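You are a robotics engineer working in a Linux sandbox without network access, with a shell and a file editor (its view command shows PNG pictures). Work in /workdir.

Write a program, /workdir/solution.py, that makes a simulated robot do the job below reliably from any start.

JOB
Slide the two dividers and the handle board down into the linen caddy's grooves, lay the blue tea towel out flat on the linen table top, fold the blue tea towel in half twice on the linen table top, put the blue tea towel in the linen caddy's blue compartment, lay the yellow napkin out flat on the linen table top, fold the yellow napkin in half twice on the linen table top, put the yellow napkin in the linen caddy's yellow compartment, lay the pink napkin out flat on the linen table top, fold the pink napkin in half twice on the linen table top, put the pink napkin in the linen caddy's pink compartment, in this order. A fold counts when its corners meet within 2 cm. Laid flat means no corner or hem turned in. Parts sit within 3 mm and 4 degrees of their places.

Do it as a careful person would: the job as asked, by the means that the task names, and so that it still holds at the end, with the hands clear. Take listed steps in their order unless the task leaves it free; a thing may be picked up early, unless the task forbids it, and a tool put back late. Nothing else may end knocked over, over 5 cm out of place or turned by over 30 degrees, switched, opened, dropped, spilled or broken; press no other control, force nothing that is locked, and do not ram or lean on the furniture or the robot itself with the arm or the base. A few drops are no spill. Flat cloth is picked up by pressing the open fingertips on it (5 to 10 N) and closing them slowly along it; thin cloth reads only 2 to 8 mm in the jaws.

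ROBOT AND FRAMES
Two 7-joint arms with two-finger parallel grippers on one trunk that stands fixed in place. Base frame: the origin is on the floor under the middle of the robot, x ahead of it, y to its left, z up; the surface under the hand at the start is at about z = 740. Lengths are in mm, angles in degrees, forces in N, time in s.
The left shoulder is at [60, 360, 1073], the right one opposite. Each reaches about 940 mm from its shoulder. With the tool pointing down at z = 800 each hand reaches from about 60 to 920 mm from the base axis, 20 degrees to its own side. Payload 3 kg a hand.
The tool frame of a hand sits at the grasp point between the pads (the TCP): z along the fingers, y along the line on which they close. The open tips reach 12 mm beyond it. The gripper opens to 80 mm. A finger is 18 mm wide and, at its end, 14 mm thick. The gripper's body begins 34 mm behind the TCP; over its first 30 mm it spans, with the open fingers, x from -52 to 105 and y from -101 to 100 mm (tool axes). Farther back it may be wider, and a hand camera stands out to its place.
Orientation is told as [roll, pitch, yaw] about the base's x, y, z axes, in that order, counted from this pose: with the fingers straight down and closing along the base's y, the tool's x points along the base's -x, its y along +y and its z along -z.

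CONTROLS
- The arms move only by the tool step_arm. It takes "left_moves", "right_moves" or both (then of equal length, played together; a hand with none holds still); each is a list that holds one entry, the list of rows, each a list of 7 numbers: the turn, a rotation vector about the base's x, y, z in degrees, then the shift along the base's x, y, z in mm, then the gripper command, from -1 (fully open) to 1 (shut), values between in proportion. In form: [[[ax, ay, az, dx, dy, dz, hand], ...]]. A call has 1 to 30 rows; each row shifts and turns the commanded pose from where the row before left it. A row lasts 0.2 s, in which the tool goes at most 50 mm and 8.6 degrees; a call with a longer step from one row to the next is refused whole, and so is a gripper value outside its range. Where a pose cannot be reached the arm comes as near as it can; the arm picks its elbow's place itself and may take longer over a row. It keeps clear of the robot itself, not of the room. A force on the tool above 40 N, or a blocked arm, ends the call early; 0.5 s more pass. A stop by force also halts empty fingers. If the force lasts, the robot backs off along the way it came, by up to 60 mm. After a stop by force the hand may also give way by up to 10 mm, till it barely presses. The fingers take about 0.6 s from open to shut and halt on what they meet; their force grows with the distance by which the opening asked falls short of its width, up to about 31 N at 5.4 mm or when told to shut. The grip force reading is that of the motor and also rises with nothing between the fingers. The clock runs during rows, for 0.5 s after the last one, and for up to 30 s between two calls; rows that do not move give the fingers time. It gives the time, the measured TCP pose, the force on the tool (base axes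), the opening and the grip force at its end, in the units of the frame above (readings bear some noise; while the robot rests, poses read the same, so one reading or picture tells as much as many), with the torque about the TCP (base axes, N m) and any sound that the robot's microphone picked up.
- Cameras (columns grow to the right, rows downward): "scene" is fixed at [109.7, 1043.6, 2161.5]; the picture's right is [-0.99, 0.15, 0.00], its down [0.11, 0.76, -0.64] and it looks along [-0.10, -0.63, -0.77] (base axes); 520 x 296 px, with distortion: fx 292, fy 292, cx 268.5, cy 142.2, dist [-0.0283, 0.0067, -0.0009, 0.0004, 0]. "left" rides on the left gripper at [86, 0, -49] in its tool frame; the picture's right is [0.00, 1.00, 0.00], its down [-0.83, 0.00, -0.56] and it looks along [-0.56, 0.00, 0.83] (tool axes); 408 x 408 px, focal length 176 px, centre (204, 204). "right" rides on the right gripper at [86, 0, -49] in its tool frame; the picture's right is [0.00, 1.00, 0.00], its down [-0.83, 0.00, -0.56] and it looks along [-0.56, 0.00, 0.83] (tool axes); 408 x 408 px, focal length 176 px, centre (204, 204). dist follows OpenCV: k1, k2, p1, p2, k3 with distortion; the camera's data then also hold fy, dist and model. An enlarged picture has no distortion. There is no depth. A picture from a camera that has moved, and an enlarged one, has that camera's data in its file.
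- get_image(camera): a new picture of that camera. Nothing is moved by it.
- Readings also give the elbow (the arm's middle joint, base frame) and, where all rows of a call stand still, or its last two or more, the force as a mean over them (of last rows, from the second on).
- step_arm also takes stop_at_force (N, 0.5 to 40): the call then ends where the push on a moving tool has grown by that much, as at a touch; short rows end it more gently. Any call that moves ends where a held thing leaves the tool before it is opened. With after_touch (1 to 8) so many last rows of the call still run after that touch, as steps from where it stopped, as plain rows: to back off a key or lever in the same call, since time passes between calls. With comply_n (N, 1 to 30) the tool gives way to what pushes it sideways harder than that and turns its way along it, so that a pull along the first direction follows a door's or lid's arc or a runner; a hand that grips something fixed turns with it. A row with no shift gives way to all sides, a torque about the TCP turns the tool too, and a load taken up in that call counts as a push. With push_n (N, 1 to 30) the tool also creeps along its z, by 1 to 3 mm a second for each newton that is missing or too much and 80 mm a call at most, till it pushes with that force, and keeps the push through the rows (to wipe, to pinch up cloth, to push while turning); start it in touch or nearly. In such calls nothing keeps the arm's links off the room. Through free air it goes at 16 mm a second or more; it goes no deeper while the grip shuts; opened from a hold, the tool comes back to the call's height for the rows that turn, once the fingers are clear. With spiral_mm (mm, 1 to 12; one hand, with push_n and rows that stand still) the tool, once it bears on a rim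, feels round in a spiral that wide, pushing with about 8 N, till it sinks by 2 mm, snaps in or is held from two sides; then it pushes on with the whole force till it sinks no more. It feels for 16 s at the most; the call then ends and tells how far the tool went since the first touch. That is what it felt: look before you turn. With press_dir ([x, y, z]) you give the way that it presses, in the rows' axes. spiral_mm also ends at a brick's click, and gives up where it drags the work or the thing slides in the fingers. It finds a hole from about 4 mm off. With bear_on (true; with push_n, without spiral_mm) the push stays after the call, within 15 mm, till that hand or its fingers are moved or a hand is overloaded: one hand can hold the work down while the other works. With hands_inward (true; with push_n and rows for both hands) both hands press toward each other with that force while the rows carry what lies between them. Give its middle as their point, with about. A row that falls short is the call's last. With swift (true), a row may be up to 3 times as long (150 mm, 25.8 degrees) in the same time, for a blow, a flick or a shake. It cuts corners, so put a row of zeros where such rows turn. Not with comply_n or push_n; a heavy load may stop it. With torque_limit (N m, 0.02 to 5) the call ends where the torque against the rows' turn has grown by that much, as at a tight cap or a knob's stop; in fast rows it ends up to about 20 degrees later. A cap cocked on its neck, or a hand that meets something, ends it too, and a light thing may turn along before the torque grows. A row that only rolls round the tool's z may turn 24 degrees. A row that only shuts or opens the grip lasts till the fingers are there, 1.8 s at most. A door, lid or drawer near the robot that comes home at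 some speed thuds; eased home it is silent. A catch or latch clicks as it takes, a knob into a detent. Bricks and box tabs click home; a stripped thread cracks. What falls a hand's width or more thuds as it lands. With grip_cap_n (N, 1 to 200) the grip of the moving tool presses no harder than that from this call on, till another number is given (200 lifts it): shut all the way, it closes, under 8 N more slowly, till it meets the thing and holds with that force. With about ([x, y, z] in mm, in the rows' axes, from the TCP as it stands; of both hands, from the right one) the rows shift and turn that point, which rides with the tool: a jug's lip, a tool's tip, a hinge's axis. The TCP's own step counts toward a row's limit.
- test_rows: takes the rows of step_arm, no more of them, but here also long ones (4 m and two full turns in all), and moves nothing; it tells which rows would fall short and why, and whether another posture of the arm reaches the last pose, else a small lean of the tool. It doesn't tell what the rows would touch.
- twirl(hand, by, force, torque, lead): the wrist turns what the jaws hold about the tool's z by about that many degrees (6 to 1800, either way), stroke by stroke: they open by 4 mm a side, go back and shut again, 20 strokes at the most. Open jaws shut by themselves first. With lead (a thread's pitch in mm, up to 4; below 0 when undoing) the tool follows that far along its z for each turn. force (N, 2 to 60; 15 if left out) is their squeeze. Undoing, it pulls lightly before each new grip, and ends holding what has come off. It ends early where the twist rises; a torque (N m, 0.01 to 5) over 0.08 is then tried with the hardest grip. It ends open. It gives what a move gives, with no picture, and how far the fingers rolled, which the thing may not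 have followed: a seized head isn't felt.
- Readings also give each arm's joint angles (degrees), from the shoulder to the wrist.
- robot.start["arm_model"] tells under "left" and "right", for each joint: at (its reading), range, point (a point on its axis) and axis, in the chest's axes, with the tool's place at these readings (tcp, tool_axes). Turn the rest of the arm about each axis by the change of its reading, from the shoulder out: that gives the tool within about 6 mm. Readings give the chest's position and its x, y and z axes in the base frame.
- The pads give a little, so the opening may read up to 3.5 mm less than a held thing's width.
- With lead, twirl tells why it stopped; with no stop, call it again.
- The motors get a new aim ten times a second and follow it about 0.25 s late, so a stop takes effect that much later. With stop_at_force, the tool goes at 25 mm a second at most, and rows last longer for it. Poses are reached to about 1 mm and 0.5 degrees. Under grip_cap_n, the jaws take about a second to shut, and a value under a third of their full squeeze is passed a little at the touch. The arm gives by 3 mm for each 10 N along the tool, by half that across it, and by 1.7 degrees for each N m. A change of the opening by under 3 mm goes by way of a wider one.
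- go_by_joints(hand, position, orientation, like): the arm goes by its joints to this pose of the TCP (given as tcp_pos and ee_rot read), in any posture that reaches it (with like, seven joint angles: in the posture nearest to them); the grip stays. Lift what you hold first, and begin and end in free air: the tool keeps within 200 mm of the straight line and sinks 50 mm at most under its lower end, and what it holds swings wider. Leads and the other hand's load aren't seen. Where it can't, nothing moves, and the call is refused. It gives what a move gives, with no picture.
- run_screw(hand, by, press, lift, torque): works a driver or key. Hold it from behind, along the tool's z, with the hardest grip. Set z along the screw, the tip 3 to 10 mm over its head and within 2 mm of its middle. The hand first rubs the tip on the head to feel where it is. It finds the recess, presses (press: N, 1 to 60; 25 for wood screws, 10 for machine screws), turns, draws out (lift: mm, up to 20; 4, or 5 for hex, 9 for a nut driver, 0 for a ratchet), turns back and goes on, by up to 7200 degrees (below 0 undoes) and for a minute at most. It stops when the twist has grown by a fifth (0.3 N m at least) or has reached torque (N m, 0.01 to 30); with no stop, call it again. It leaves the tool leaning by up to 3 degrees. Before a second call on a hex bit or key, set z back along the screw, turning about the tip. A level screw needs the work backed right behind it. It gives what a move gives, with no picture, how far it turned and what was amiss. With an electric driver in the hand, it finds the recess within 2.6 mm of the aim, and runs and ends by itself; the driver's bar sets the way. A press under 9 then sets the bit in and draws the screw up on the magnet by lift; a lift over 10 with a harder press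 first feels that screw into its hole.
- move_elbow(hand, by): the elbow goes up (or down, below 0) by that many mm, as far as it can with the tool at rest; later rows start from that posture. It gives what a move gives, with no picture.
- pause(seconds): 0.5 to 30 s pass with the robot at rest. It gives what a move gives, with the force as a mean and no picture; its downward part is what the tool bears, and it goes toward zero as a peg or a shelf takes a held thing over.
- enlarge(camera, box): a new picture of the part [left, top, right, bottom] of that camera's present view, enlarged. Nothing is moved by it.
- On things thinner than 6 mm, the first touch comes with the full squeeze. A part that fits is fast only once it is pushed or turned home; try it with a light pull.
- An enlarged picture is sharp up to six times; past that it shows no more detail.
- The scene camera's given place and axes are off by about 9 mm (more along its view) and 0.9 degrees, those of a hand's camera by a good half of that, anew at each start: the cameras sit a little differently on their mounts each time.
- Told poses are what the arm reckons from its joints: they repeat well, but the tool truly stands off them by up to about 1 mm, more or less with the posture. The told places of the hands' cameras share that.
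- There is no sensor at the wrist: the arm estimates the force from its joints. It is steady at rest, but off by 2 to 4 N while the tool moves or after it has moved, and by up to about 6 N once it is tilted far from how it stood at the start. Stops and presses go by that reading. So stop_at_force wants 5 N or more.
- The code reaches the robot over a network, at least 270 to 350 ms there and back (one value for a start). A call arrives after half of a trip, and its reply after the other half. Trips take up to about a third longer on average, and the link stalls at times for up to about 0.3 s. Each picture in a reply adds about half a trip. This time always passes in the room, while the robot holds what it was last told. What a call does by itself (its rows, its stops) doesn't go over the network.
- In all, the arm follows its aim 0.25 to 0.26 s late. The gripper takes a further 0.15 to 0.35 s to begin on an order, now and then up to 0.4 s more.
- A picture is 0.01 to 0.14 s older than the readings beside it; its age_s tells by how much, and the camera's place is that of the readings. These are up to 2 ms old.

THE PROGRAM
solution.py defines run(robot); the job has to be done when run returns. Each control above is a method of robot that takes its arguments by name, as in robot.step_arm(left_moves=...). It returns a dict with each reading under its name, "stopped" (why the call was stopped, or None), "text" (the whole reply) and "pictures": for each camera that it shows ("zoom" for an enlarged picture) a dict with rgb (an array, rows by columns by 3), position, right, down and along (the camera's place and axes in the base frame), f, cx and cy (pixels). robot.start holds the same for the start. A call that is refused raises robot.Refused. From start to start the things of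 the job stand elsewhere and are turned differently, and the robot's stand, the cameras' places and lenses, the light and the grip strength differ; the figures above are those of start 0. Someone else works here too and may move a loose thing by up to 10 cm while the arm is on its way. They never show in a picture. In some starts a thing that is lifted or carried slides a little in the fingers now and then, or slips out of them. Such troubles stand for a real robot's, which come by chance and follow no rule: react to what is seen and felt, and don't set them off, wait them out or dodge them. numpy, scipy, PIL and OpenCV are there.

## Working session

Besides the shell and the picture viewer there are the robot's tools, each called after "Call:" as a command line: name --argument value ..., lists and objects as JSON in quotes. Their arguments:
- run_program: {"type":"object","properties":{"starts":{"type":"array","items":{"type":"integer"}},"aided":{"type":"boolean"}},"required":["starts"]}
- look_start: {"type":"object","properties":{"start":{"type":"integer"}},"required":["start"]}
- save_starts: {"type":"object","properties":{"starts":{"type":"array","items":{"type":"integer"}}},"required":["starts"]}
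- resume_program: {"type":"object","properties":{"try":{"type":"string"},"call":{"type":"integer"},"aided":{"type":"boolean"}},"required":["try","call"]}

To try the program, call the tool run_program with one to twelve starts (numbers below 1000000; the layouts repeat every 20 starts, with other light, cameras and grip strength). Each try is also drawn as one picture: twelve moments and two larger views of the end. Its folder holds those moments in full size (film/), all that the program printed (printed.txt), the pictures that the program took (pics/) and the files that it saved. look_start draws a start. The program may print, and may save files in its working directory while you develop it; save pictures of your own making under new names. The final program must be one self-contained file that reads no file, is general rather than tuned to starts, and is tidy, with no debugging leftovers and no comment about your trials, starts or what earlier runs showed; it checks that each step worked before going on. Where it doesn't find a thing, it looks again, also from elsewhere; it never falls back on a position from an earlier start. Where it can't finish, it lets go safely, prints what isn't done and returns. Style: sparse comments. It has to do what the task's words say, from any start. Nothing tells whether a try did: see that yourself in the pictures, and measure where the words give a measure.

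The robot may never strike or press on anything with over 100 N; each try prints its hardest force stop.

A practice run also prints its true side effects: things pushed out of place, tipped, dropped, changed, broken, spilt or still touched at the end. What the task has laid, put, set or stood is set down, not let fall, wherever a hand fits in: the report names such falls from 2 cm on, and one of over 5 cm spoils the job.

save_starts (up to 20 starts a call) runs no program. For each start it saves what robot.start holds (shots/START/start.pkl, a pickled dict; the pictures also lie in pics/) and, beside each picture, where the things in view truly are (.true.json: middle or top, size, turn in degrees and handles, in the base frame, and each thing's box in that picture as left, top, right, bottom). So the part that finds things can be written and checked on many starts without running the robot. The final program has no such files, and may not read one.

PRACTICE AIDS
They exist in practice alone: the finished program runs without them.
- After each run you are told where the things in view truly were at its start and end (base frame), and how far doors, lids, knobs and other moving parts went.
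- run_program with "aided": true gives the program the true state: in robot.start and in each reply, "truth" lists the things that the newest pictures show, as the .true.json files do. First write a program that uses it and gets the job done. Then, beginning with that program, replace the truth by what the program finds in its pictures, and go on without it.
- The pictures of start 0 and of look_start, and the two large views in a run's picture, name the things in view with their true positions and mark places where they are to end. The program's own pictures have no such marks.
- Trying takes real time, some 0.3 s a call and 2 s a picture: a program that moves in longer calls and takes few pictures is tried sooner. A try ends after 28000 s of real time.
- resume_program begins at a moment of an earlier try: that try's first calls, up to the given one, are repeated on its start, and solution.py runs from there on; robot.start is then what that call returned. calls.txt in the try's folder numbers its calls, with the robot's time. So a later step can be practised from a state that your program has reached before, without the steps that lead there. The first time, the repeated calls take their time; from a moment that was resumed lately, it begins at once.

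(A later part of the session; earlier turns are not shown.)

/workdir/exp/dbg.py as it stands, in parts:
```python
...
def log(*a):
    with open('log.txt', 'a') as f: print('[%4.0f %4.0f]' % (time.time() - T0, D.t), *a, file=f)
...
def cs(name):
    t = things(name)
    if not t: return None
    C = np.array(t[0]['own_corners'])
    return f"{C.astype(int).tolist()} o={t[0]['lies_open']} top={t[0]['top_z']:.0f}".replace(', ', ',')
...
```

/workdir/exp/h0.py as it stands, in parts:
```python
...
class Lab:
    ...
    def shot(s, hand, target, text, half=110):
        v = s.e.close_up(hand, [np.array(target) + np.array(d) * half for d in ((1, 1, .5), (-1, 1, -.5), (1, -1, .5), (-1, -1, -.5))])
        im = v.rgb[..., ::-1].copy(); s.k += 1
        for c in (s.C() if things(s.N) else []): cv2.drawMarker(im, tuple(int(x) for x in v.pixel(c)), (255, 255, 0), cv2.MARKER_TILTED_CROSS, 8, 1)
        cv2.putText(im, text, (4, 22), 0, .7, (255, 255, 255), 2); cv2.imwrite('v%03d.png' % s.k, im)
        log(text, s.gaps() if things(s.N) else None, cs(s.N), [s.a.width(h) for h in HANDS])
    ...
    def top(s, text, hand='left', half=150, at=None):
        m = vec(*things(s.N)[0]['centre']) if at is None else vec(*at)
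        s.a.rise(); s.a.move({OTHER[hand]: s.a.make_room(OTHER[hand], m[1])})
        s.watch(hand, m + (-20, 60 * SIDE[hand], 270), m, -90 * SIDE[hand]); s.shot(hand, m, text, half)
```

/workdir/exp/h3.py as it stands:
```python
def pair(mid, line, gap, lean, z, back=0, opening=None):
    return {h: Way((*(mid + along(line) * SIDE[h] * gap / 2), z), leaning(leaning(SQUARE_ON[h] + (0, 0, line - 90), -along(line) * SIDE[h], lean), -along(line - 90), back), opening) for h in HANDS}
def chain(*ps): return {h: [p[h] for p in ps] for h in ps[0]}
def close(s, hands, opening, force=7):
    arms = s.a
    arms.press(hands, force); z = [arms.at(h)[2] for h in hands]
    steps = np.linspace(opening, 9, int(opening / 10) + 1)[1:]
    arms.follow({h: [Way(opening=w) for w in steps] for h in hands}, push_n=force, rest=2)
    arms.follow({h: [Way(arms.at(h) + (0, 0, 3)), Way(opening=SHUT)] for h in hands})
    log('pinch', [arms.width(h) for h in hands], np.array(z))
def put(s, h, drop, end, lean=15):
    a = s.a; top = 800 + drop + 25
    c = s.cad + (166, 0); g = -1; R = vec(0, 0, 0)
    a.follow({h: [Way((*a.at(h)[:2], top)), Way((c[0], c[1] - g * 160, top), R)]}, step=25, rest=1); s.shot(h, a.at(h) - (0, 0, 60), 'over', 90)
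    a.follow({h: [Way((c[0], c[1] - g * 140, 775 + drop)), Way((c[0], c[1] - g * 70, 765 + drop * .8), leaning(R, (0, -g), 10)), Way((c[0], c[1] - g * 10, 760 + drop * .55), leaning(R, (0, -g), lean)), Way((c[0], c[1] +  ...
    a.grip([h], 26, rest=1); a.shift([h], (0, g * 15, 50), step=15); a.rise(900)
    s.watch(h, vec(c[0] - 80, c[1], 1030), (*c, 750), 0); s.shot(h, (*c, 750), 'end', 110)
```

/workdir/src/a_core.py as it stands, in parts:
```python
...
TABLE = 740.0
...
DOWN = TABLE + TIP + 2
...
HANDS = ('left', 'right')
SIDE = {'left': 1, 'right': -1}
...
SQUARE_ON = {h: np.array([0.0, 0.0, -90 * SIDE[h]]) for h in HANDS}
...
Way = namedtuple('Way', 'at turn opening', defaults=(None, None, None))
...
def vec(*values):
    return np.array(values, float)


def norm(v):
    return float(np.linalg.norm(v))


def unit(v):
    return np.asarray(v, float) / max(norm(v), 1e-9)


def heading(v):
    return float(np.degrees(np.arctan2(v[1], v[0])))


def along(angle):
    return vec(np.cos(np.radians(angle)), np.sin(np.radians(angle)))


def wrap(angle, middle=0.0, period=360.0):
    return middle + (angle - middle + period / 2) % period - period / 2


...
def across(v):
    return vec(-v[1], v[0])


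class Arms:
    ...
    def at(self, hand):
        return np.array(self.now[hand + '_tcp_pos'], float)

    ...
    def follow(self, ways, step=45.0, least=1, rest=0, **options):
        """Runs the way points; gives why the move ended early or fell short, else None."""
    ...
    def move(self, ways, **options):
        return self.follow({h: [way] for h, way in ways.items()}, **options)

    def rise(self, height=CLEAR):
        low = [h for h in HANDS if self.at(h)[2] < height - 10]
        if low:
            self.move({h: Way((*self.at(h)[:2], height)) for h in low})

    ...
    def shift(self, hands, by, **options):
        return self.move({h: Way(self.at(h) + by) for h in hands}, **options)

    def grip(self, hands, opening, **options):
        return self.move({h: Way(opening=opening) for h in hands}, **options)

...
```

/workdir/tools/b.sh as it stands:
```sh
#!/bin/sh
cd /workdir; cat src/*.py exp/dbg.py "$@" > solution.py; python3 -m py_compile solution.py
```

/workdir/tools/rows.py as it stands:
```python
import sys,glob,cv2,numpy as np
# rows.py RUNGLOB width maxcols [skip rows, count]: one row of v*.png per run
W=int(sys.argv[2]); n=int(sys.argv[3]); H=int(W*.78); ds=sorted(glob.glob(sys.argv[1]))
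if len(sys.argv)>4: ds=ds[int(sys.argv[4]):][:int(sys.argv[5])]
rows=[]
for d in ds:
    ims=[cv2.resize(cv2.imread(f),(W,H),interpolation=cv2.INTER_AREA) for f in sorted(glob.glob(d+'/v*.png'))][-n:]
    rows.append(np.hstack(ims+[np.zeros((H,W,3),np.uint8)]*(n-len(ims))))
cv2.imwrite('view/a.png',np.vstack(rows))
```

View /workdir/view/a.png

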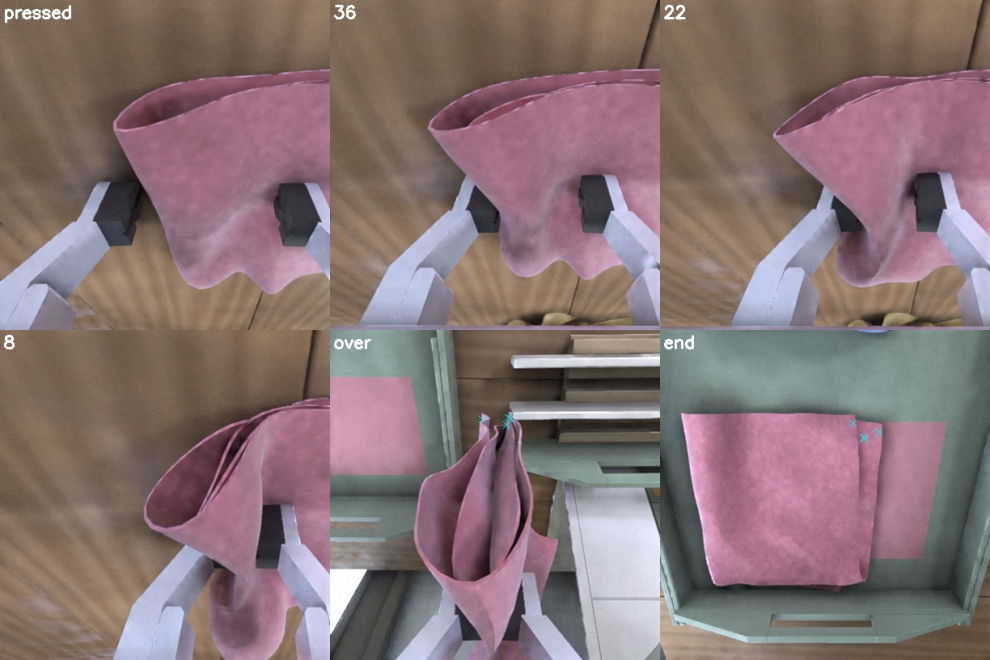

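```bash
cd /workdir
cat exp/f1.py; for d in runs/014*; do echo $d; cut -c7-110 $d/log.txt | head -14; done 2>/dev/null | head -70
```

```text
SIZE = {'blue': (380, 270), 'yellow': (270, 270), 'pink': (254, 254)}
class Lab:
    def __init__(s, robot):
        s.robot = robot; s.arms = Arms(robot); s.eyes = Eyes(robot, s.arms)
        s.cad = vec(*things("linen caddy's blue compartment")[0]['top']); s.tx, s.ty = s.cad[0] + 48, s.cad[1] + 384
        s.front, s.back, s.right = s.tx - 345, s.tx - 15, s.ty - 259
        for h in HANDS:
            plan = Plan(View(robot.start['pictures'][h]), (s.front + 10, s.right + 10), (s.back, s.ty + 500), TABLE)
            s.eyes.wood[h] = commonest(chroma(plan.rgb)[plan.seen]) if plan.seen.sum() > 20000 else None
    def use(s, name):
        s.name = name; s.colour = name.split()[0]; s.long, s.short = SIZE[s.colour]
        s.yc = s.ty - 50 if s.colour == 'blue' else np.clip(0, s.right + 170, s.ty + 40)
    def look(s, low=None, high=None, hand=None):
        low = vec(s.front - 10, s.yc - 240) if low is None else low; high = vec(s.back + 30, s.yc + 250) if high is None else high
        m = (low + high) / 2; h = hand or ('left' if m[1] > 0 else 'right'); o = OTHER[h]; a = s.arms
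        a.shift([k for k in HANDS if a.at(k)[2] < 850] or HANDS, (0, 0, 60)) if min(a.at(k)[2] for k in HANDS) < 810 else None
        w = s.eyes.pose_for((m[0], m[1] + 20 * SIDE[h], 1170), vec(0, 12, -90 * SIDE[h]))
        a.move({h: w._replace(opening=80), o: Way((420, m[1] + 380 * SIDE[o], 1080), vec(0, 0, -90 * SIDE[o]), 80)})
        plan = s.eyes.plan(h, low, high)
        if s.eyes.wood[h] is None: s.eyes.wood[h] = commonest(chroma(plan.rgb)[plan.seen])
        o = plan.outline(cloth_mask(plan, s.colour, s.eyes.wood[h]))
        return plan, Shape(o) if o is not None else None
    def pinch(s, tg, W=44, f=7):
        a = s.arms; H = list(tg)
        t = a.follow({h: [Way((*xy, 860), turn, W), Way((*xy, 760))] for h, (xy, turn) in tg.items()})
        if t: return False
        ok = a.press(H, f); t0 = D.t; n = int(W / 10)
        a.follow({h: [Way(opening=W + (8 - W) * (k + 1) / n) for k in range(n)] for h in H}, push_n=f, rest=2)
        w1 = [a.width(h) for h in H]
        a.follow({h: [Way(a.at(h) + (0, 0, 3)), Way(opening=SHUT)] for h in H})
        log(f'pinch {ok} w1={w1} dt={D.t - t0:.1f}', [(a.width(h), a.now[h + '_finger_force']) for h in H])
        return all(a.width(h) > .8 for h in H)
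    def drop(s):
        s.arms.grip(HANDS, 50); s.arms.move({h: Way((*s.arms.at(h)[:2], max(860, s.arms.at(h)[2]))) for h in HANDS})
    def stretch(s, most):
        a = s.arms; gap = (a.at('left') - a.at('right'))[1]
        t = a.move({h: Way(a.at(h) + (0, SIDE[h] * (most - gap) / 2, 0)) for h in HANDS}, step=12, stop_at_force=6)
        log(f"stretch {gap:.0f} -> {(a.at('left') - a.at('right'))[1]:.0f}", (t or '')[:70], [a.width(h) for h in HANDS])
        if t: a.move({h: Way(a.at(h) - (0, SIDE[h] * 3, 0)) for h in HANDS})
    def choose(s, sh, tail):
        top = (sh.points @ tail).max() if tail is not None else 0
        def val(p, q): return (.2 + q) * (np.exp(-(top - p @ tail) / 130) if tail is not None else 1)
        opts = []; n = len(sh.points)
        for c in sh.corners:
            for e in sh.corners:
                if e is c: continue
                joined = (e.index - c.index) % n <= (c.ends[0] - c.index) % n + 25
                d = norm(c.at - e.at)
                opts.append((val(c.at, c.quality) + val(e.at, e.quality) + (.4 + .6 * joined) * d / s.long - (d > s.long + 15), c.at, c.inward, e.at, e.inward, joined and min(c.quality, e.quality)))
            for k, e in enumerate(c.ends):
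                p = sh.points[e]; way = unit(p - c.at); inw = vec(-way[1], way[0]) * (1 - 2 * k)
                opts.append((val(c.at, c.quality) * (1 + norm(p - c.at) / s.long), c.at, c.inward, p, unit(inw - way * .5), 0))
        opts = [o for o in opts if abs(o[1][1] - o[3][1]) > 150 and abs(wrap(heading(o[1] - o[3]), 90, 180) - 90) < 50]
        if not opts: return None
        o = max(opts, key=lambda o: o[0]); pair = [(o[1], o[2]), (o[3], o[4])]; pair.sort(key=lambda p: -p[0][1])
        return dict(zip(HANDS, pair)), o[5]
    def kite(s, h, p, inw):
        a = s.arms; X = s.tx - 190; diag = np.hypot(s.long, s.short); g = SIDE[h]
        if not s.pinch({h: (p + inw * 28, closing_along(h, heading(inw)))}, W=50): return s.drop()
        y0 = s.yc - g * 170
        a.follow({h: [Way(a.at(h) + (0, 0, 150)), Way((X, y0 + g * 100, 750 + diag), vec(0, 0, -90 * g)), Way((X, y0, 740 + diag)), Way((X, y0 + g * 90, 680 + diag)), Way((X, y0 + g * (diag + 30), 785))]}, step=40)
        s.drop()
    def rough(s, pair):
        a = s.arms; tg = {h: (p + inw * 26, vec(0, 0, wrap(np.clip(wrap(heading(inw), 0, 180), -25, 25) + 90, -90 * SIDE[h], 180))) for h, (p, inw) in pair.items()}
        if not s.pinch(tg): return s.drop()
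        gap = norm(tg['left'][0] - tg['right'][0]) - 25; diag = np.hypot(s.long, s.short); z = 750 + .85 * diag
        a.follow({h: [Way(a.at(h) + (0, 0, 80)), Way((s.front + 90, s.yc + SIDE[h] * gap / 2, z), vec(0, 0, -90 * SIDE[h]))] for h in HANDS})
        s.stretch(diag)
        lean = lambda h, d: vec(-SIDE[h] * d, 0, -90 * SIDE[h])
        way = [(s.front - 30, z, 20), (s.front - 30, 750 + .55 * s.short, 25), (s.front + 110, 830, 25), (s.back - 30, 775, 0)]
        a.follow({h: [Way((x, a.at(h)[1], zz), lean(h, d)) for x, zz, d in way] for h in HANDS}, step=35)
        s.drop()
    def final(s, pair, var):
        a = s.arms; (pl, il), (pr, ir) = pair['left'], pair['right']; e = unit(pl - pr); n = vec(e[1], -e[0]); L = norm(pl - pr)
        ins, side, off = ((34, 24, 30), (26, 14, 0), (30, 24, 30))[var]
        tg = {h: (p + n * ins - e * SIDE[h] * side, closing_along(h, heading(n) - off * SIDE[h])) for h, (p, _) in pair.items()}
        if not s.pinch(tg, W=40): return s.drop()
        gap = L - 2 * side - 40 * np.sin(np.radians(off)) - 6; Dn = s.short - ins
        x0 = s.back + 10; x1 = s.front + 25 + ins
        a.follow({h: [Way(a.at(h) + (30, 0, 80)), Way((x0 - 100, s.yc + SIDE[h] * gap / 2, 770 + Dn), closing_along(h, -off * SIDE[h])), Way((x0, s.yc + SIDE[h] * gap / 2, 770 + Dn))] for h in HANDS}, step=35, rest=2)
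        s.stretch(gap + 40)
        way = [(x0 - 15, 752 + Dn), (x0 - 75, 722 + Dn)] + ([(x1 - 20, 784), (x1, 757)], [(s.front + 20, 790), (s.front - 45, 775)], [(x1 + 15, 800), (x1 - 10, 780)])[var]
        a.follow({h: [Way((x, a.at(h)[1], z)) for x, z in way] for h in HANDS}, step=22); log('down', cs(s.name))
        out = {h: vec(*-along(-off * SIDE[h]), 0) for h in HANDS}
        if var == 0:
            a.press(HANDS, 5); p = {h: a.at(h) for h in HANDS}
            a.follow({h: [Way(p[h] + out[h] * 6 * k, None, min(40, 10 * k)) for k in range(1, 8)] for h in HANDS}, push_n=5)
        if var == 1:
            a.grip(HANDS, 50, rest=3); a.shift(HANDS, (0, 0, 60)); log('hangs', cs(s.name))
            x = s.front - 45 + Dn - 70
            a.follow({h: [Way((x, a.at(h)[1] - 15 * SIDE[h], 830), None, 20), Way((x, a.at(h)[1] - 15 * SIDE[h], 758))] for h in HANDS}); a.press(HANDS, 5)
            a.shift(HANDS, (115, 0, 0), step=15, push_n=5); a.shift(HANDS, (0, 0, 30))
        if var == 2: a.grip(HANDS, 50, rest=2)
        a.shift(HANDS, (0, 0, 70))
def run(robot):
    robot = Spy(robot); k = layout(robot); s = Lab(robot); a = s.arms
    which = k % 3; var = (k // 3) % 3; s.use(NAMES[which]); log('layout', k, s.name, 'var', var); tail = None
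    if which:
        c = vec(*things(NAMES[0])[0]['centre'])
        a.follow({'right': [Way((*c[:2], 850), vec(0, 0, 0), 80), Way((*c[:2], 760))], 'left': [Way((400, 450, 1080), vec(0, 0, -90)), Way()]}); a.grip(['right'], SHUT)
        a.follow({'right': [Way((*c[:2], 1050)), Way((*s.cad[:2], 1050)), Way((*s.cad[:2], 830))]}); a.grip(['right'], 80); a.move({'right': Way((450, -480, 1050), vec(0, 0, 90))})
        c = vec(*things(s.name, robot.start['truth'])[0]['centre'][:2]); plan, sh = s.look(c - 190, c + 190, 'left')
        c = max([c for c in sh.corners if norm(c.at - (60, 360)) > 290 and norm(c.at - (60, 360)) < 780], key=lambda c: c.quality); draw(plan, sh, s.name, [c.at], f'{k} heap')
        s.kite('left', c.at, c.inward); tail = vec(0, -1)
    for it in range(6):
        plan, sh = s.look(); ch = s.choose(sh, tail)
        t = things(s.name); log('look', it, cs(s.name), sides(s.name), f'area {sh.area:.0f}')
        draw(plan, sh, s.name, [p for p, _ in ch[0].values()] if ch else [], f"{k}.{it} o={t[0]['lies_open'] if t else 0}")
        if ch is None:
            c = max(sh.corners, key=lambda c: c.quality); h = 'left' if c.at[1] > 0 else 'right'; s.kite(h, c.at, c.inward); tail = vec(0, -SIDE[h]); continue
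        pair, clean = ch; d = norm(pair['left'][0] - pair['right'][0])
        if clean > .4 and abs(d - s.long) < 30 and (pair['left'][1] + pair['right'][1])[0] > 1:
            log('final', f'{d:.0f}'); s.final(pair, var)
            plan, sh = s.look(); t = things(s.name); log('END', var, cs(s.name), sides(s.name), f'area {sh.area:.0f}')
            draw(plan, sh, s.name, [], f"{k} END v{var} o={t[0]['lies_open'] if t else 0}"); break
        if it < 5: s.rough(pair); tail = vec(-1, 0)
runs/014_start40
   0] layout 0 blue tea towel var 0
   3] look 0 [[565,61,741],[482,-31,741],[678,-35,741],[622,133,741]] o=0.4 top=803 [123, 196, 177, 91] 
   7] STOP stopped in row 11 (right hand): the force on the tool passed its limit at 40 N (the readings 
  12] look 1 [[562,57,741],[482,-31,741],[677,-35,741],[622,134,741]] o=0.4 top=803 [118, 195, 177, 97] 
  28] pinch True w1=[8.4, 11.5] dt=9.3 [(0.0, 16.6), (4.3, 5.6)]
  36] look 2 [[561,58,741],[486,-15,741],[676,-38,741],[612,128,741]] o=0.4 top=795 [104, 191, 177, 86] 
  52] pinch True w1=[8.4, 9.6] dt=9.6 [(7.8, 3.8), (2.5, 8.4)]
  59] stretch 190 -> 266 stopped in row 5 (left hand): the force on the tool changed by as much [4.7, 2.
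  72] look 3 [[656,76,743],[558,-9,744],[696,-128,741],[526,34,741]] o=0.37 top=790 [129, 182, 234, 136]
  81] STOP stopped in row 6 (right hand): the held thing left the tool; the commanded pose is now the me
  82] pinch True w1=[7.8, 7.4] dt=5.0 [(2.5, 15.8), (3.7, 19.7)]
  88] stretch 217 -> 285 stopped in row 4 (left hand): the force on the tool changed by as much [2.5, 3.
 101] look 4 [[535,68,753],[601,-15,744],[695,-174,741],[651,76,742]] o=0.39 top=780 [106, 184, 253, 116
 112] pinch True w1=[8.1, 8.4] dt=5.5 [(2.5, 15.2), (3.4, 15.3)]
runs/014_start41
   0] layout 1 yellow napkin var 0
  31] pinch True w1=[7.8] dt=5.5 [(2.7, 34.1)]
  36] REACH left  (row 14: the arm would meet the other arm; short by 38.0 mm and 3.0 degrees) [463.8, 1
  44] look 0 [[461,294,742],[409,224,742],[490,243,741],[497,323,741]] o=0.3 top=785 [87, 83, 80, 46] ar
  61] pinch True w1=[8.9] dt=9.6 [(8.4, 16.0)]
  77] look 1 [[452,47,745],[380,219,741],[428,117,763],[475,54,746]] o=0.36 top=770 [186, 114, 80, 24] a
  98] pinch True w1=[7.0, 7.8] dt=10.0 [(0.0, 16.1), (2.2, 29.4)]
 105] look 2 [[446,44,750],[378,223,741],[422,118,765],[468,42,745]] o=0.36 top=766 [191, 116, 91, 22] a
 121] pinch True w1=[6.8, 7.6] dt=8.6 [(0.0, 19.5), (2.4, 32.7)]
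 127] look 3 [[431,47,752],[382,225,741],[415,118,752],[448,45,743]] o=0.35 top=763 [184, 112, 80, 19] a
 149] pinch True w1=[6.8, 10.3] dt=14.2 [(0.0, 21.0), (2.4, 8.8)]
 156] look 4 [[442,45,745],[383,227,741],[412,121,759],[460,47,742]] o=0.34 top=765 [191, 111, 89, 18] a
 180] pinch True w1=[8.1, 7.3] dt=15.0 [(0.0, 6.8), (2.2, 32.7)]
 187] look 5 [[447,46,748],[386,226,741],[409,123,760],[472,52,742]] o=0.33 top=767 [190, 107, 96, 26] a
runs/014_start42
   0] layout 2 pink napkin var 0
  36] pinch True w1=[8.5] dt=10.2 [(1.4, 0.5)]
  42] REACH left  (row 15: the arm would meet the other arm; short by 37.0 mm and 2.0 degrees) [543.7, -
  43] REACH left  (row 1: the arm would meet the other arm; short by 39.0 mm and 0.0 degrees) [543.8, -3
  47] STOP stopped in row 2 (right hand): the force on the tool passed its limit at 40 N (the readings a
  47] REACH right (row 1: the arm would meet the other arm; short by 10.0 mm and 1.0 degrees) [416.7, -3
runs/014_start43
   0] layout 3 blue tea towel var 1
   3] look 0 [[515,61,741],[432,-31,741],[628,-35,741],[572,133,741]] o=0.41 top=802 [123, 196, 177, 91]
   7] STOP stopped in row 11 (right hand): the force on the tool passed its limit at 40 N (the readings 
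  13] look 1 [[520,58,741],[432,-31,741],[629,-35,741],[572,133,741]] o=0.41 top=784 [125, 197, 177, 91]
  27] pinch True w1=[8.4, 11.5] dt=8.5 [(3.1, 22.7), (4.2, 9.0)]
  34] stretch 187 -> 322 stopped in row 7 (right hand): the force on the tool changed by as muc [3.1, 4.
  46] look 2 [[613,59,742],[432,-152,742],[621,-179,741],[545,31,741]] o=0.53 top=786 [277, 190, 223, 73
  61] pinch True w1=[8.1, 7.3] dt=4.5 [(2.5, 18.5), (2.5, 22.8)]
  66] stretch 161 -> 191 stopped in row 2 (right hand): the force on the tool changed by as muc [2.5, 2.
  79] look 3 [[554,187,741],[667,-158,762],[429,-194,741],[375,26,754]] o=0.78 top=778 [363, 241, 226, 2
  98] pinch True w1=[8.4, 7.3] dt=9.7 [(3.6, 7.7), (2.5, 22.1)]
 105] stretch 195 -> 323 stopped in row 7 (right hand): the force on the tool changed by as muc [3.6, 2.
 117] look 4 [[425,150,749],[411,-236,741],[663,-234,746],[647,122,767]] o=0.95 top=767 [386, 252, 356, 
 132] pinch True w1=[12.3, 8.1] dt=6.1 [(10.1, 28.8), (2.8, 19.6)]
runs/014_start44
   0] layout 4 yellow napkin var 1
  33] pinch True w1=[6.9] dt=6.3 [(2.5, 39.3)]
  38] REACH left  (row 14: the arm would meet the other arm; short by 18.0 mm and 1.0 degrees) [498.3, -
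  44] look 0 [[469,54,741],[503,-5,741],[521,-119,741],[574,-111,741]] o=0.28 top=777 [68, 115, 53, 195]
  54] STOP stopped in row 5 (left hand): the held thing left the tool; the commanded pose is now the mea
  56] pinch True w1=[8.1, 7.2] dt=4.1 [(2.1, 43.8), (1.7, 44.2)]
  61] stretch 136 -> 164 stopped in row 2 (left hand): the force on the tool changed by as much [2.0, 1.
  74] look 1 [[661,39,741],[636,3,741],[493,-83,756],[657,-155,741]] o=0.36 top=785 [43, 167, 179, 194] 
  86] pinch True w1=[8.1, 7.8] dt=4.5 [(2.9, 31.9), (2.3, 30.7)]
  91] stretch 147 -> 174 stopped in row 2 (right hand): the force on the tool changed by as muc [2.9, 2.
 104] look 2 [[662,67,741],[561,52,741],[486,-171,758],[646,-152,741]] o=0.56 top=780 [102, 235, 162, 21
 118] pinch True w1=[8.2, 8.1] dt=5.1 [(2.1, 24.9), (1.8, 25.0)]
 123] stretch 170 -> 210 stopped in row 3 (right hand): the force on the tool changed by as muc [2.1, 1.
 136] look 3 [[428,45,742],[620,47,748],[630,-192,756],[442,-202,741]] o=0.86 top=760 [192, 239, 188, 24
runs/014_start45
   0] layout 5 pink napkin var 1
  30] pinch True w1=[7.3] dt=5.3 [(1.8, 27.1)]
```

```bash
cd /workdir; for d in runs/014* runs/016*; do echo -n "$d: "; grep -o 'layout.*\|o=[0-9.]*\|final\|END\|FLAT\|spread [0-9.]*\|smooth [0-9.]*\|draw_out [0-9.]*\|pinch False' $d/log.txt | tr '\n' ' ' | cut -c1-230; echo; done; python3 tools/rows.py 'runs/014_start4[3-9]' 190 8; ls view
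```

```text
runs/014_start40: layout 0 blue tea towel var 0 o=0.4 o=0.4 o=0.4 o=0.37 o=0.39 o=0.38 

runs/014_start41: layout 1 yellow napkin var 0 o=0.3 o=0.36 o=0.36 o=0.35 o=0.34 o=0.33 

runs/014_start42: layout 2 pink napkin var 0 

runs/014_start43: layout 3 blue tea towel var 1 o=0.41 o=0.41 o=0.53 o=0.78 o=0.95 o=0.98 

runs/014_start44: layout 4 yellow napkin var 1 o=0.28 o=0.36 o=0.56 o=0.86 final o=0.82 o=0.64 END o=1.0 

runs/014_start45: layout 5 pink napkin var 1 o=0.35 o=0.33 o=0.49 o=0.49 o=0.49 o=0.49 

runs/014_start46: layout 6 blue tea towel var 2 o=0.41 o=0.42 o=0.42 o=0.42 o=0.75 o=0.9 

runs/014_start47: layout 7 yellow napkin var 2 o=0.23 o=0.26 o=0.29 o=0.28 o=0.35 o=0.74 final o=0.84 END o=0.94 

runs/014_start48: layout 8 pink napkin var 2 o=0.16 o=0.4 o=0.72 o=0.98 final END o=0.93 

runs/014_start49: layout 9 blue tea towel var 0 o=0.41 o=0.81 final END o=0.82 

runs/014_start50: layout 10 yellow napkin var 0 o=0.29 o=0.62 o=0.94 o=0.96 final END o=0.92 

runs/014_start51: layout 11 pink napkin var 0 

runs/016_start40: layout 0 blue tea towel var 0 draw_out 0.28 pinch False draw_out 0.29 draw_out 0.32 spread 0.43 draw_out 0.18 draw_out 0.34 spread 0.44 spread 0.54 draw_out 0.34 spread 0.54 pinch False draw_out 0.55 draw_out 0.2 draw_out 0.34 pin

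runs/016_start41: layout 1 yellow napkin var 0 draw_out 0.28 spread 0.41 spread 0.59 pinch False draw_out 0.55 draw_out 0.27 spread 0.4 draw_out 0.38 spread 0.37 draw_out 0.37 draw_out 0.38 draw_out 0.32 draw_out 0.48 spread 0.5 draw_out 0.38 sprea

runs/016_start42: layout 2 pink napkin var 0 draw_out 0.31 draw_out 0.48 spread 0.73 smooth 0.98 smooth 0.99 spread 0.89 smooth 0.98 smooth 1.0 FLAT o=0.09 o=0.51 o=0.11 o=0.28 END 

runs/016_start43: layout 3 blue tea towel var 1 draw_out 0.28 draw_out 0.31 draw_out 0.42 spread 0.47 spread 0.36 draw_out 0.41 spread 0.5 spread 0.72 spread 0.87 spread 0.84 smooth 0.98 spread 0.92 smooth 0.99 draw_out 0.26 draw_out 0.18 pinch Fal

runs/016_start44: layout 4 yellow napkin var 1 draw_out 0.35 pinch False draw_out 0.35 pinch False draw_out 0.36 draw_out 0.34 draw_out 0.31 draw_out 0.34 draw_out 0.33 draw_out 0.28 draw_out 0.25 draw_out 0.32 draw_out 0.22 draw_out 0.29 draw_out 

runs/016_start45: layout 5 pink napkin var 1 draw_out 0.26 spread 0.38 pinch False spread 0.86 smooth 0.98 smooth 1.0 FLAT o=0.08 o=0.53 

runs/016_start46: layout 6 blue tea towel var 0 draw_out 0.35 pinch False draw_out 0.36 pinch False draw_out 0.36 pinch False draw_out 0.36 pinch False draw_out 0.36 pinch False draw_out 0.35 pinch False draw_out 0.36 pinch False draw_out 0.36 draw

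runs/016_start47: layout 7 yellow napkin var 0 draw_out 0.26 draw_out 0.28 spread 0.3 draw_out 0.3 draw_out 0.29 draw_out 0.38 draw_out 0.28 pinch False draw_out 0.28 pinch False draw_out 0.28 pinch False draw_out 0.28 pinch False draw_out 0.28 pin

runs/016_start48: layout 8 pink napkin var 0 draw_out 0.4 draw_out 0.33 draw_out 0.36 draw_out 0.31 spread 0.33 draw_out 0.47 spread 0.76 spread 0.71 spread 0.82 smooth 0.96 FLAT o=0.16 o=0.52 pinch False 

runs/016_start49: layout 9 blue tea towel var 1 draw_out 0.61 spread 0.86 smooth 0.98 spread 0.27 

a.png
e80_24.png
e80_27.png
e81_24.png
e84_24.png
e84_27.png
e89_24.png
e89_27.png
e90_27.png
e90_30.png
e90_33.png
e90_36.png
e90_39.png
e90_42.png
e90_45.png
e90_48.png
e90_51.png
e90_54.png
e90_57.png
e93_24.png
e93_27.png
e93_30.png
e93_33.png
e97_24.png
e97_27.png
starts0.png
starts1.png
starts2.png
starts3.png
```

View /workdir/view/a.png

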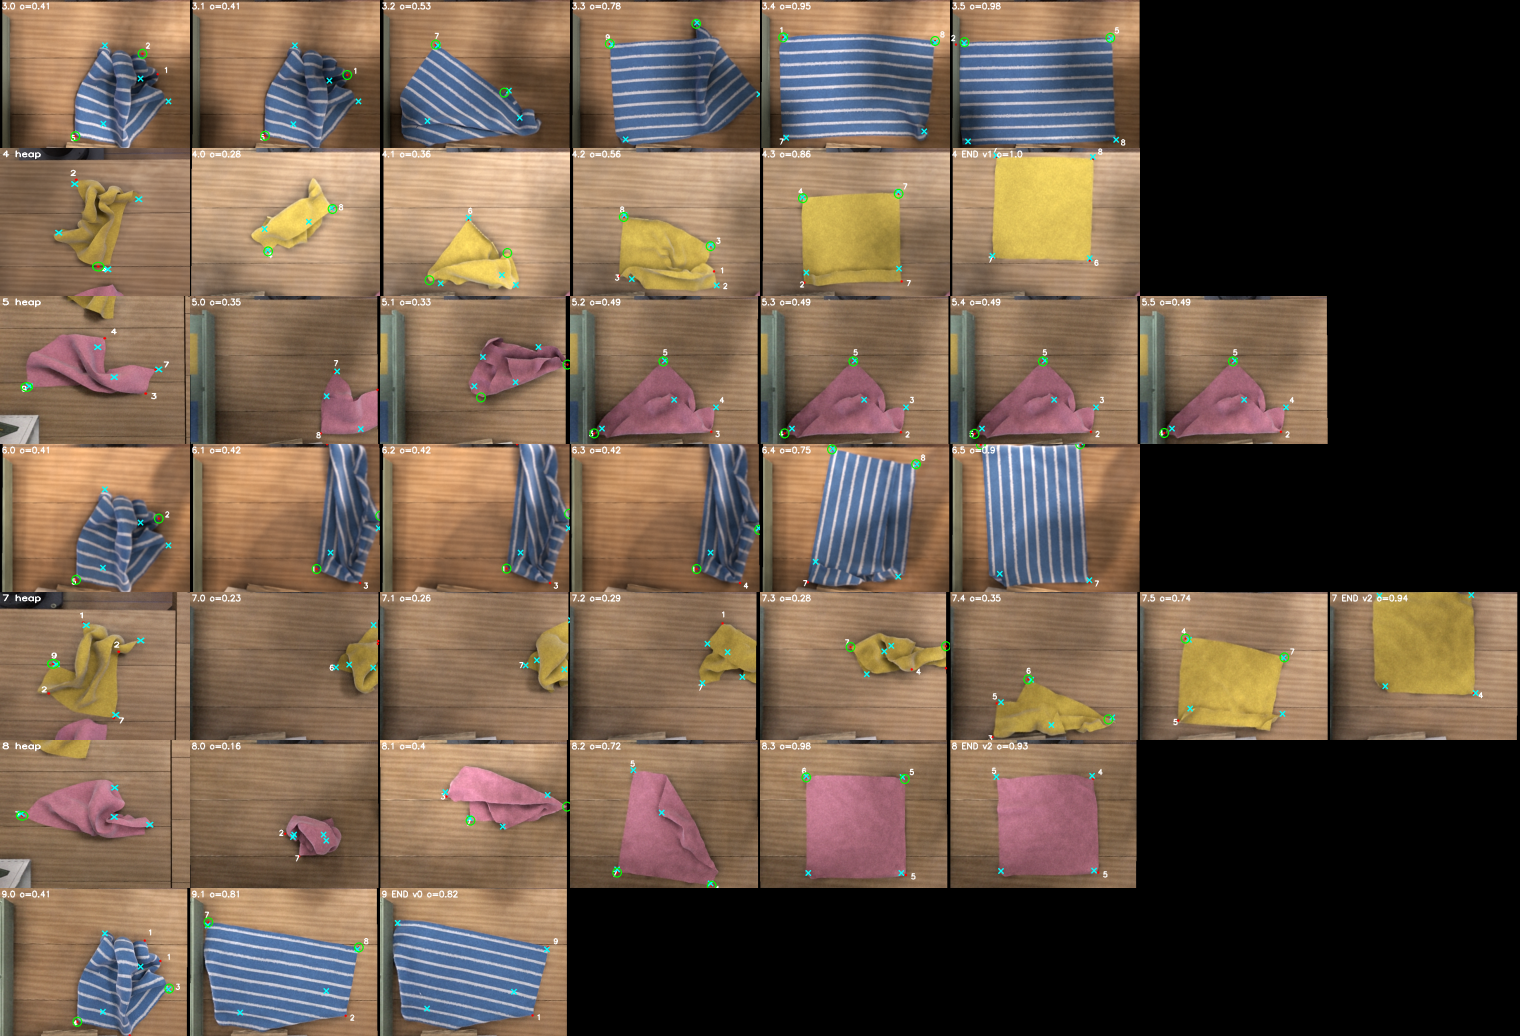

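```bash
cd /workdir; grep -B1 -A1 "left the tool" runs/014*/log.txt runs/015*/log.txt runs/016*/log.txt 2>/dev/null | grep -A1 "left the tool" | grep -v '^--' | sed 's/runs.//; s/.log.txt//; s/STOP stopped in//; s/the commanded.*//' | cut -c1-130 | head -60; tail -12 runs/016_start49/log.txt | cut -c1-170
```

```text
014_start40:[ 154   81]  row 6 (right hand): the held thing left the tool; 
014_start40-[ 157   82] pinch True w1=[7.8, 7.4] dt=5.0 [(2.5, 15.8), (3.7, 19.7)]
014_start44:[ 106   54]  row 5 (left hand): the held thing left the tool; 
014_start44-[ 110   56] pinch True w1=[8.1, 7.2] dt=4.1 [(2.1, 43.8), (1.7, 44.2)]
014_start46:[  16   12]  row 6 (left hand): the held thing left the tool; 
014_start46-[  25   18] pinch True w1=[8.1, 11.1] dt=9.0 [(3.9, 16.3), (4.8, 6.1)]
014_start46:[  45   26] stretch 187 -> 371 stopped in row 9 (right hand): the held thing left the tool; the comma [3.9, 0.0]
014_start46-[  73   39] look 1 [[590,-39,743],[307,-31,733],[274,18,734],[529,85,749]] o=0.42 top=774 [283, 59, 264, 138] area 408
014_start47:[ 313  155]  row 4 (left hand): the held thing left the tool; 
014_start47-[ 317  157] pinch True w1=[7.4, 8.5] dt=4.5 [(2.2, 28.1), (1.9, 38.9)]
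014_start48:[ 201  108]  row 6 (right hand): the held thing left the tool; 
014_start48-[ 204  109] pinch True w1=[7.7, 6.8] dt=5.6 [(2.2, 13.6), (1.8, 17.3)]
016_start40:[ 388  190]  row 6 (right hand): the held thing left the tool; 
016_start40-[ 450  212] spread 0.44
016_start40:[ 629  292]  row 6 (left hand): the held thing left the tool; 
016_start40-[ 688  314] spread 0.54
016_start40:[ 779  385]  row 7 (right hand): the held thing left the tool; 
016_start40-[ 804  395]  row 1 (right hand): the force on the tool passed its limit at 40 N (the readings are from after the stop)
016_start41:[ 118   60]  row 5 (left hand): the held thing left the tool; 
016_start41-[ 177   83] spread 0.41
016_start41:[1411  634]  row 6 (left hand): the held thing left the tool; 
016_start41-[1484  654] spread 0.37
016_start41:[1514  671]  row 7 (right hand): the held thing left the tool; 
016_start41-[1559  683] draw_out 0.29
016_start43:[ 415  213]  row 6 (left hand): the held thing left the tool; 
016_start43-[ 475  236] spread 0.5
016_start44:[ 478  243]  row 6 (right hand): the held thing left the tool; 
016_start44-[ 521  254] draw_out 0.28
016_start44:[ 793  390]  row 6 (right hand): the held thing left the tool; 
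016_start44-[ 830  402] draw_out 0.23
016_start44:[ 867  421]  row 7 (right hand): the held thing left the tool; 
016_start44-[ 905  432] draw_out 0.2
016_start44:[ 937  449]  row 1 (right hand): the held thing left the tool; 
016_start44-[ 972  459] draw_out 0.22
016_start44:[1184  556]  row 6 (right hand): the held thing left the tool; 
016_start44-[1243  568] draw_out 0.22
016_start46:[ 237  154]  row 6 (left hand): the held thing left the tool; 
016_start46-[ 298  172] spread 0.41
016_start46:[ 627  315]  row 5 (right hand): the held thing left the tool; 
016_start46-[ 694  340] spread 0.41
016_start46:[ 928  472]  row 6 (right hand): the held thing left the tool; 
016_start46-[ 955  481]  row 2 (right hand): the force on the tool passed its limit at 46 N (the readings are from after the stop)
016_start46:[ 987  501]  row 1 (right hand): the held thing left the tool; 
016_start46-[1010  510]  row 1 (right hand): the force on the tool passed its limit at 40 N (the readings are from after the stop)
016_start48:[ 240  142]  row 7 (left hand): the held thing left the tool; 
016_start48-[ 285  153] draw_out 0.31
016_start49:[ 211  131]  row 1 (left hand): the held thing left the tool; 
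016_start49-[ 236  142] REACH left  (row 11: the arm would meet the robot's body; short by 35.0 mm and 1.0 degrees) [198.5, 259.8,
[   0    0] layout 9 blue tea towel var 1
[  54   32] draw_out 0.61
[ 115   69] spread 0.86
[ 162   98] REACH left  (row 18: joint 4 at its end (1 is at the shoulder); short by 6.0 mm and 0.0 degrees) [233.3, 256.4, 785.8]
[ 168  102] REACH left  (row 1: joint 4 at its end (1 is at the shoulder); short by 27.0 mm and 0.0 degrees) [234.0, 255.7, 788.0]
[ 183  112] smooth 0.98
[ 211  131] STOP stopped in row 1 (left hand): the held thing left the tool; the commanded pose is now the measured one
[ 236  142] REACH left  (row 11: the arm would meet the robot's body; short by 35.0 mm and 1.0 degrees) [198.5, 259.8, 934.6]
[ 243  144] spread 0.27
[ 268  155] the blue tea towel is not to be seen
```

```bash
cd /workdir; sed -n 1,140p src/c2_boards.py
```

```text
Board = namedtuple('Board', 'name groove height')
BOARDS = (Board('near divider', -83.0, 40.0), Board('far divider', 83.0, 40.0), Board('handle board', -249.0, 70.0))
HALF_BOARD = 119.5
WAIST = 20.0
IN_HOLDER = TABLE + 5
OFF_CENTRE = 45.0
CARRY = TABLE + 75

# A board's pose is its middle, WAIST above its foot, then its heading, pitch and roll.


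def board_axes(poses):
    """The directions along a board, through it and up it."""
    return np.moveaxis(Rotation.from_euler('ZYX', np.asarray(poses)[..., 3:], degrees=True).as_matrix(), -1, 0)


def board_top(board, run):
    return np.interp(np.abs(run), (55, HALF_BOARD), (board.height, 40)) - WAIST


def board_corners(board, pose):
    runs = (-HALF_BOARD, HALF_BOARD, -55, 55)[:2 if board.height == 40 else 4]
    face = [(run, -WAIST) for run in runs[:2]] + [(run, board_top(board, run)) for run in runs]
    return pose[:3] + np.array([(run, side, up) for run, up in face for side in (-3, 3)]) @ board_axes(pose)


def board_edges(board, pose):
    run = np.linspace(-HALF_BOARD, HALF_BOARD, 60)
    edges = [np.c_[run, 0 * run, up] for up in (board_top(board, run), 0 * run, 0 * run - WAIST)]
    return pose[:3] + np.concatenate(edges) @ board_axes(pose)


def upright(place, foot):
    return vec(place[0], place[1], foot + WAIST, place[2], 0, 0)


def board_level(view, wood):
    """1 where the picture is white or pale green, 0 on the wood."""
    u, v = np.moveaxis(chroma(view.rgb, 1.0) - wood, -1, 0)
    return np.clip((v - u) / 0.28, -0.2, 1.2)


def board_evidence(board, view, wood):
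    """Where the picture has this board's colour."""
    u, v = np.moveaxis(chroma(view.rgb, 0.7) - wood, -1, 0)
    light = cv2.GaussianBlur(view.rgb[..., 1].astype(np.float32), (0, 0), 0.7)
    light /= np.median(light[np.hypot(u, v) <= np.percentile(np.hypot(u, v), 20)])
    towel = cv2.morphologyEx((v - u > 0.75).astype(np.uint8), cv2.MORPH_CLOSE, np.ones((9, 9)))
    pale = ramp(v - u, 0.08, 0.18) * ramp(v - u, 0.8, 0.65) * (1 - towel) * ramp(u + v, 0.25, 0.18)
    if board.height > 40:
        own = pale * ramp(u + v, 0.06, -0.06) * ramp(light, 2.0, 1.6)
    else:
        own = pale * (1 - ramp(u + v, -0.04, -0.1) * ramp(light, 2.0, 1.6)) * ramp(light, 0.6, 0.9)
    return np.where(view.past_fingers(), own, np.nan)


def changes(view, before):
    """Where a picture differs from an earlier one taken from the same place."""
    rows, columns = np.indices(view.rgb.shape[:2]) + 0.5
    earlier = sample(before.rgb, before.pixel(view.ground(np.dstack([columns, rows]), FLOOR + 15)))
    now, then = (np.log(cv2.GaussianBlur(rgb.astype(np.float32), (0, 0), 0.9) + 8) for rgb in (view.rgb, earlier))
    step = np.nan_to_num(now - then)
    return ramp(np.abs(step - np.median(step, (0, 1))).max(-1), 0.04, 0.14)


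def board_scores(board, poses, evidence):
    """How well boards in these poses fill the evidence of each view, with none just outside their outlines."""
    along_it, through, up = (axis[:, None] for axis in board_axes(poses))
    run = np.linspace(-112, 112, 12)[:, None]
    middle = poses[:, None, :3]
    foot, top = (middle + along_it * run + up * height for height in (-WAIST, board_top(board, run)))
    ends = np.concatenate([middle + along_it * end + up * height for end in (-126, 126) for height in (-14, 0, 14)], 1)
    scores = []
    for view, image in evidence:
        def seen(*points, unknown):
            return np.nan_to_num(sample(image, view.pixel(np.concatenate(points, 1))), nan=unknown).mean(1)

        side = np.cross(along_it, view.position - middle)
        side /= np.linalg.norm(side, axis=-1, keepdims=True) * np.sign((side * up).sum(-1, keepdims=True) + 1e-9)
        thick = 3 * np.abs((side * through).sum(-1, keepdims=True))
        inside = seen(foot + side * (1.5 - thick), (2 * foot + top) / 3, top + side * (thick - 1.5), unknown=0.3)
        outside = seen(foot - side * (thick + 4), top + side * (thick + 4), unknown=0.2)
        scores.append(inside - 0.8 * outside - 0.2 * seen(ends, unknown=0.2))
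    return np.mean(scores, 0)


def search_boards(board, evidence, low, high, standing):
    """Likely poses of such boards within the box, best first, each with its score."""
    random = np.random.default_rng(0)
    heights = [IN_HOLDER + 36] if standing else np.arange(TABLE + 4, RIM + 45, 6)
    cells = np.stack(np.meshgrid(np.arange(low[0], high[0], 3), np.arange(low[1], high[1], 3), heights), -1)
    cells = cells.reshape(len(cells), -1, 3)
    support = np.mean([np.nan_to_num(sample(image, view.pixel(cells)), nan=0.3) for view, image in evidence], 0)
    cells = cells[support > min(0.7, 0.75 * support.max())]
    if len(cells) < 10:
        return []
    first, second = cells[random.integers(len(cells), size=(2, 200000))]
    span = np.linalg.norm(second - first, axis=1)
    first, second, span = (a[(span > 60) & (span < 235)][:6000] for a in (first, second, span))
    if not len(span):
        return []
    way = (second - first) / span[:, None]
    poses = np.c_[(first + second) / 2 + way * ((HALF_BOARD - span / 2) * random.uniform(-1, 1, len(span)))[:, None],
                  np.degrees(np.arctan2(way[:, 1], way[:, 0])), -np.degrees(np.arcsin(way[:, 2])),
                  random.choice((-90, -45, 0, 0, 45, 90), len(span))]
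    spread = vec(1, 1, 1, 0.6, 0.6, 3)
    if standing:
        poses[:, [2, 4, 5]] = IN_HOLDER + WAIST, 0, 0
        spread *= (1, 1, 0, 1, 0, 0)

    def rated(poses):
        along_it, _, up = board_axes(poses)
        lowest = poses[:, 2] - HALF_BOARD * np.abs(along_it[:, 2]) - WAIST * np.abs(up[:, 2])
        outside = (poses[:, :2] < low) | (poses[:, :2] > high)
        return board_scores(board, poses, evidence) - 0.02 * np.maximum(TABLE - lowest, 0) - outside.any(1)

    poses = poses[np.argsort(-rated(poses))[:120]]
    for turn, size in enumerate(np.geomspace(6, 0.5, 36)):
        steps = random.normal(size=(len(poses), 24, 6)) * spread * size * (random.random((len(poses), 24, 6)) < 0.5)
        steps[..., :3] += board_axes(poses)[0][:, None] * random.normal(size=(len(poses), 24, 1)) * 2 * size
        steps[:, 0] = 0
        tries = poses[:, None] + steps
        scores = rated(tries.reshape(-1, 6)).reshape(len(poses), -1)
        order = np.argsort(-scores.max(1))[:max(24, 120 - 12 * turn)]
        poses, scores = tries[order, scores.argmax(1)[order]], scores.max(1)[order]
    return list(zip(scores, poses))


def stands(pose):
    along_it, through, _ = board_axes(pose)
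    return abs(along_it[2]) < 0.07 and abs(through[2]) < 0.25 and pose[2] < IN_HOLDER + WAIST + 7


class Fitter:
    """Takes the boards from wherever they are and slides them into their grooves."""

    def __init__(self, arms, eyes, table):
        self.arms, self.eyes, self.table = arms, eyes, table
```

```bash
cd /workdir; cat > exp/h7.py <<'E'
def skim(s, end, line, gap, drop, out=0):
    a = s.a; u = along(line - 90)
    path = [(-drop - 35, DOWN + drop + 15, 0), (-drop - 35, DOWN + drop - 8, 22), (-drop + 5, DOWN + drop - 20, 22), (-.55 * drop, DOWN + .62 * drop, 22), (-.25 * drop, DOWN + .35 * drop, 22), (0, TABLE + 28, 22)]
    a.follow(chain(*[pair(end + u * t, line, gap, out, z, b) for t, z, b in path[:2]]), step=25, rest=2); log('hang', cs(s.N)); s.shot('right', a.at('right') - (0, 0, 90), 'hang', 70)
    a.follow(chain(*[pair(end + u * t, line, gap, out, z, b) for t, z, b in path[2:]]), step=15)
    a.grip(HANDS, 26, rest=1); a.shift(HANDS, (*u * 25, 45), step=15); a.rise()
def run(robot):
    s = Lab(robot, 'pink napkin', 674, -11); a = s.a; a.rise(); F = s.front
    s.robot.get_image(camera='scene')
    C = s.C(); C = C[np.argsort([wrap(heading(p[:2] - C.mean(0)[:2])) for p in C])][:, :2]
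    m = [(C[0] + C[1]) / 2 + (3, 0), (C[2] + C[3]) / 2 + (9, 0)]; e = unit(m[1] - m[0]); drop = 125; G = norm(m[1] - m[0]) - 56; mid = (m[0] + m[1]) / 2
    a.follow(chain(pair(mid, heading(e), G, 0, 860, 0, 40), pair(mid, heading(e), G, 0, 762))); close(s, HANDS, 40)
    a.follow(chain(pair(mid, heading(e), G, 0, DOWN + drop + 20)), step=25)
    skim(s, vec(F + 200, -20), 125, G, drop)
    s.top('fold1', at=(F + 150, -40, 742))
    C = s.C()[:, :2]; u = along(35); e = along(125); C = C[np.argsort(C @ e)]; e = unit(C[2:].mean(0) - C[:2].mean(0)); u = -across(e); mid = C.mean(0) + u * 60; line = heading(u); log(line)
    a.move({h: Way((450, SIDE[h] * 200, 900), SQUARE_ON[h], 76) for h in HANDS})
    if a.follow(chain(pair(mid, line, 160, 10, 850, 0, 76), pair(mid, line, 80, 10, 800), pair(mid, line, 80, 10, 764))): return
    close(s, HANDS, 76)
    a.follow(chain(pair(mid, line, 80, 10, DOWN + drop + 20)), step=25)
    skim(s, vec(F + 200, -20), 90, 80, drop, 8)
    a.move({h: Way((450, SIDE[h] * 200, 900), SQUARE_ON[h], 76) for h in HANDS})
    s.top('fold2', at=(F + 150, -20, 742), half=100)
    a.rise(1000)
E
tools/b.sh exp/h0.py exp/h3.py exp/h7.py
```

```text
(no output)
```

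Call:
resume_program --try "008_start28" --call 51 --aided true

```text
start 28: the program ran to its end; ended at 173 s after 18 calls; force stops 0; side effects: none; picture: runs/028_start28/film.png
truly, at the start (base frame, mm): caddy handle board middle [787.0, -100.0, 780.0], turned -89.0 degrees; white divider middle [711.0, -101.0, 765.0], turned -89.0 degrees; white divider middle [749.0, -100.0, 765.0], turned -89.0 degrees; blue tea towel middle [550.0, 7.0, 756.0], its own corners [[515.0, 61.0, 741.0], [432.0, -31.0, 741.0], [628.0, -35.0, 741.0], [572.0, 133.0, 741.0]], 41% lying open; linen table top top [674.0, -11.0, 740.0], turned -90.0 degrees; linen caddy's blue compartment top [626.0, -395.0, 748.0], turned -90.0 degrees; yellow napkin middle [453.0, 332.0, 758.0], its own corners [[382.0, 415.0, 743.0], [359.0, 297.0, 741.0], [455.0, 259.0, 744.0], [570.0, 369.0, 745.0]], 34% lying open; linen caddy's yellow compartment top [460.0, -395.0, 748.0], turned -90.0 degrees; pink napkin middle [717.0, 392.0, 757.0], its own corners [[744.0, 501.0, 749.0], [724.0, 430.0, 741.0], [716.0, 244.0, 741.0], [649.0, 431.0, 741.0]], 36% lying open; linen caddy's pink compartment top [792.0, -395.0, 748.0], turned -90.0 degrees
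truly, at the end (base frame, mm): caddy handle board middle [807.0, -100.0, 780.0], turned -89.0 degrees; white divider middle [726.0, -101.0, 765.0], turned -89.0 degrees; white divider middle [764.0, -100.0, 765.0], turned -89.0 degrees; blue tea towel middle [621.0, -403.0, 783.0], its own corners [[569.0, -427.0, 751.0], [556.0, -412.0, 749.0], [598.0, -419.0, 749.0], [670.0, -391.0, 749.0]], 15% lying open; linen table top top [674.0, -11.0, 740.0], turned -90.0 degrees; linen caddy's blue compartment top [626.0, -395.0, 748.0], turned -90.0 degrees; yellow napkin middle [453.0, 332.0, 758.0], its own corners [[382.0, 415.0, 743.0], [359.0, 297.0, 741.0], [455.0, 259.0, 744.0], [570.0, 369.0, 745.0]], 34% lying open; linen caddy's yellow compartment top [460.0, -395.0, 748.0], turned -90.0 degrees; pink napkin middle [485.0, -51.0, 743.0], its own corners [[370.0, 24.0, 741.0], [369.0, 15.0, 741.0], [508.0, -193.0, 742.0], [507.0, -184.0, 742.0]], 52% lying open; linen caddy's pink compartment top [792.0, -395.0, 748.0], turned -90.0 degrees; slotted holder middle [764.0, -100.0, 748.0], turned -89.0 degrees; linen caddy middle [626.0, -395.0, 779.0], turned -90.0 degrees; caddy leaflet middle [923.0, 51.0, 873.0], turned -90.0 degrees
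```

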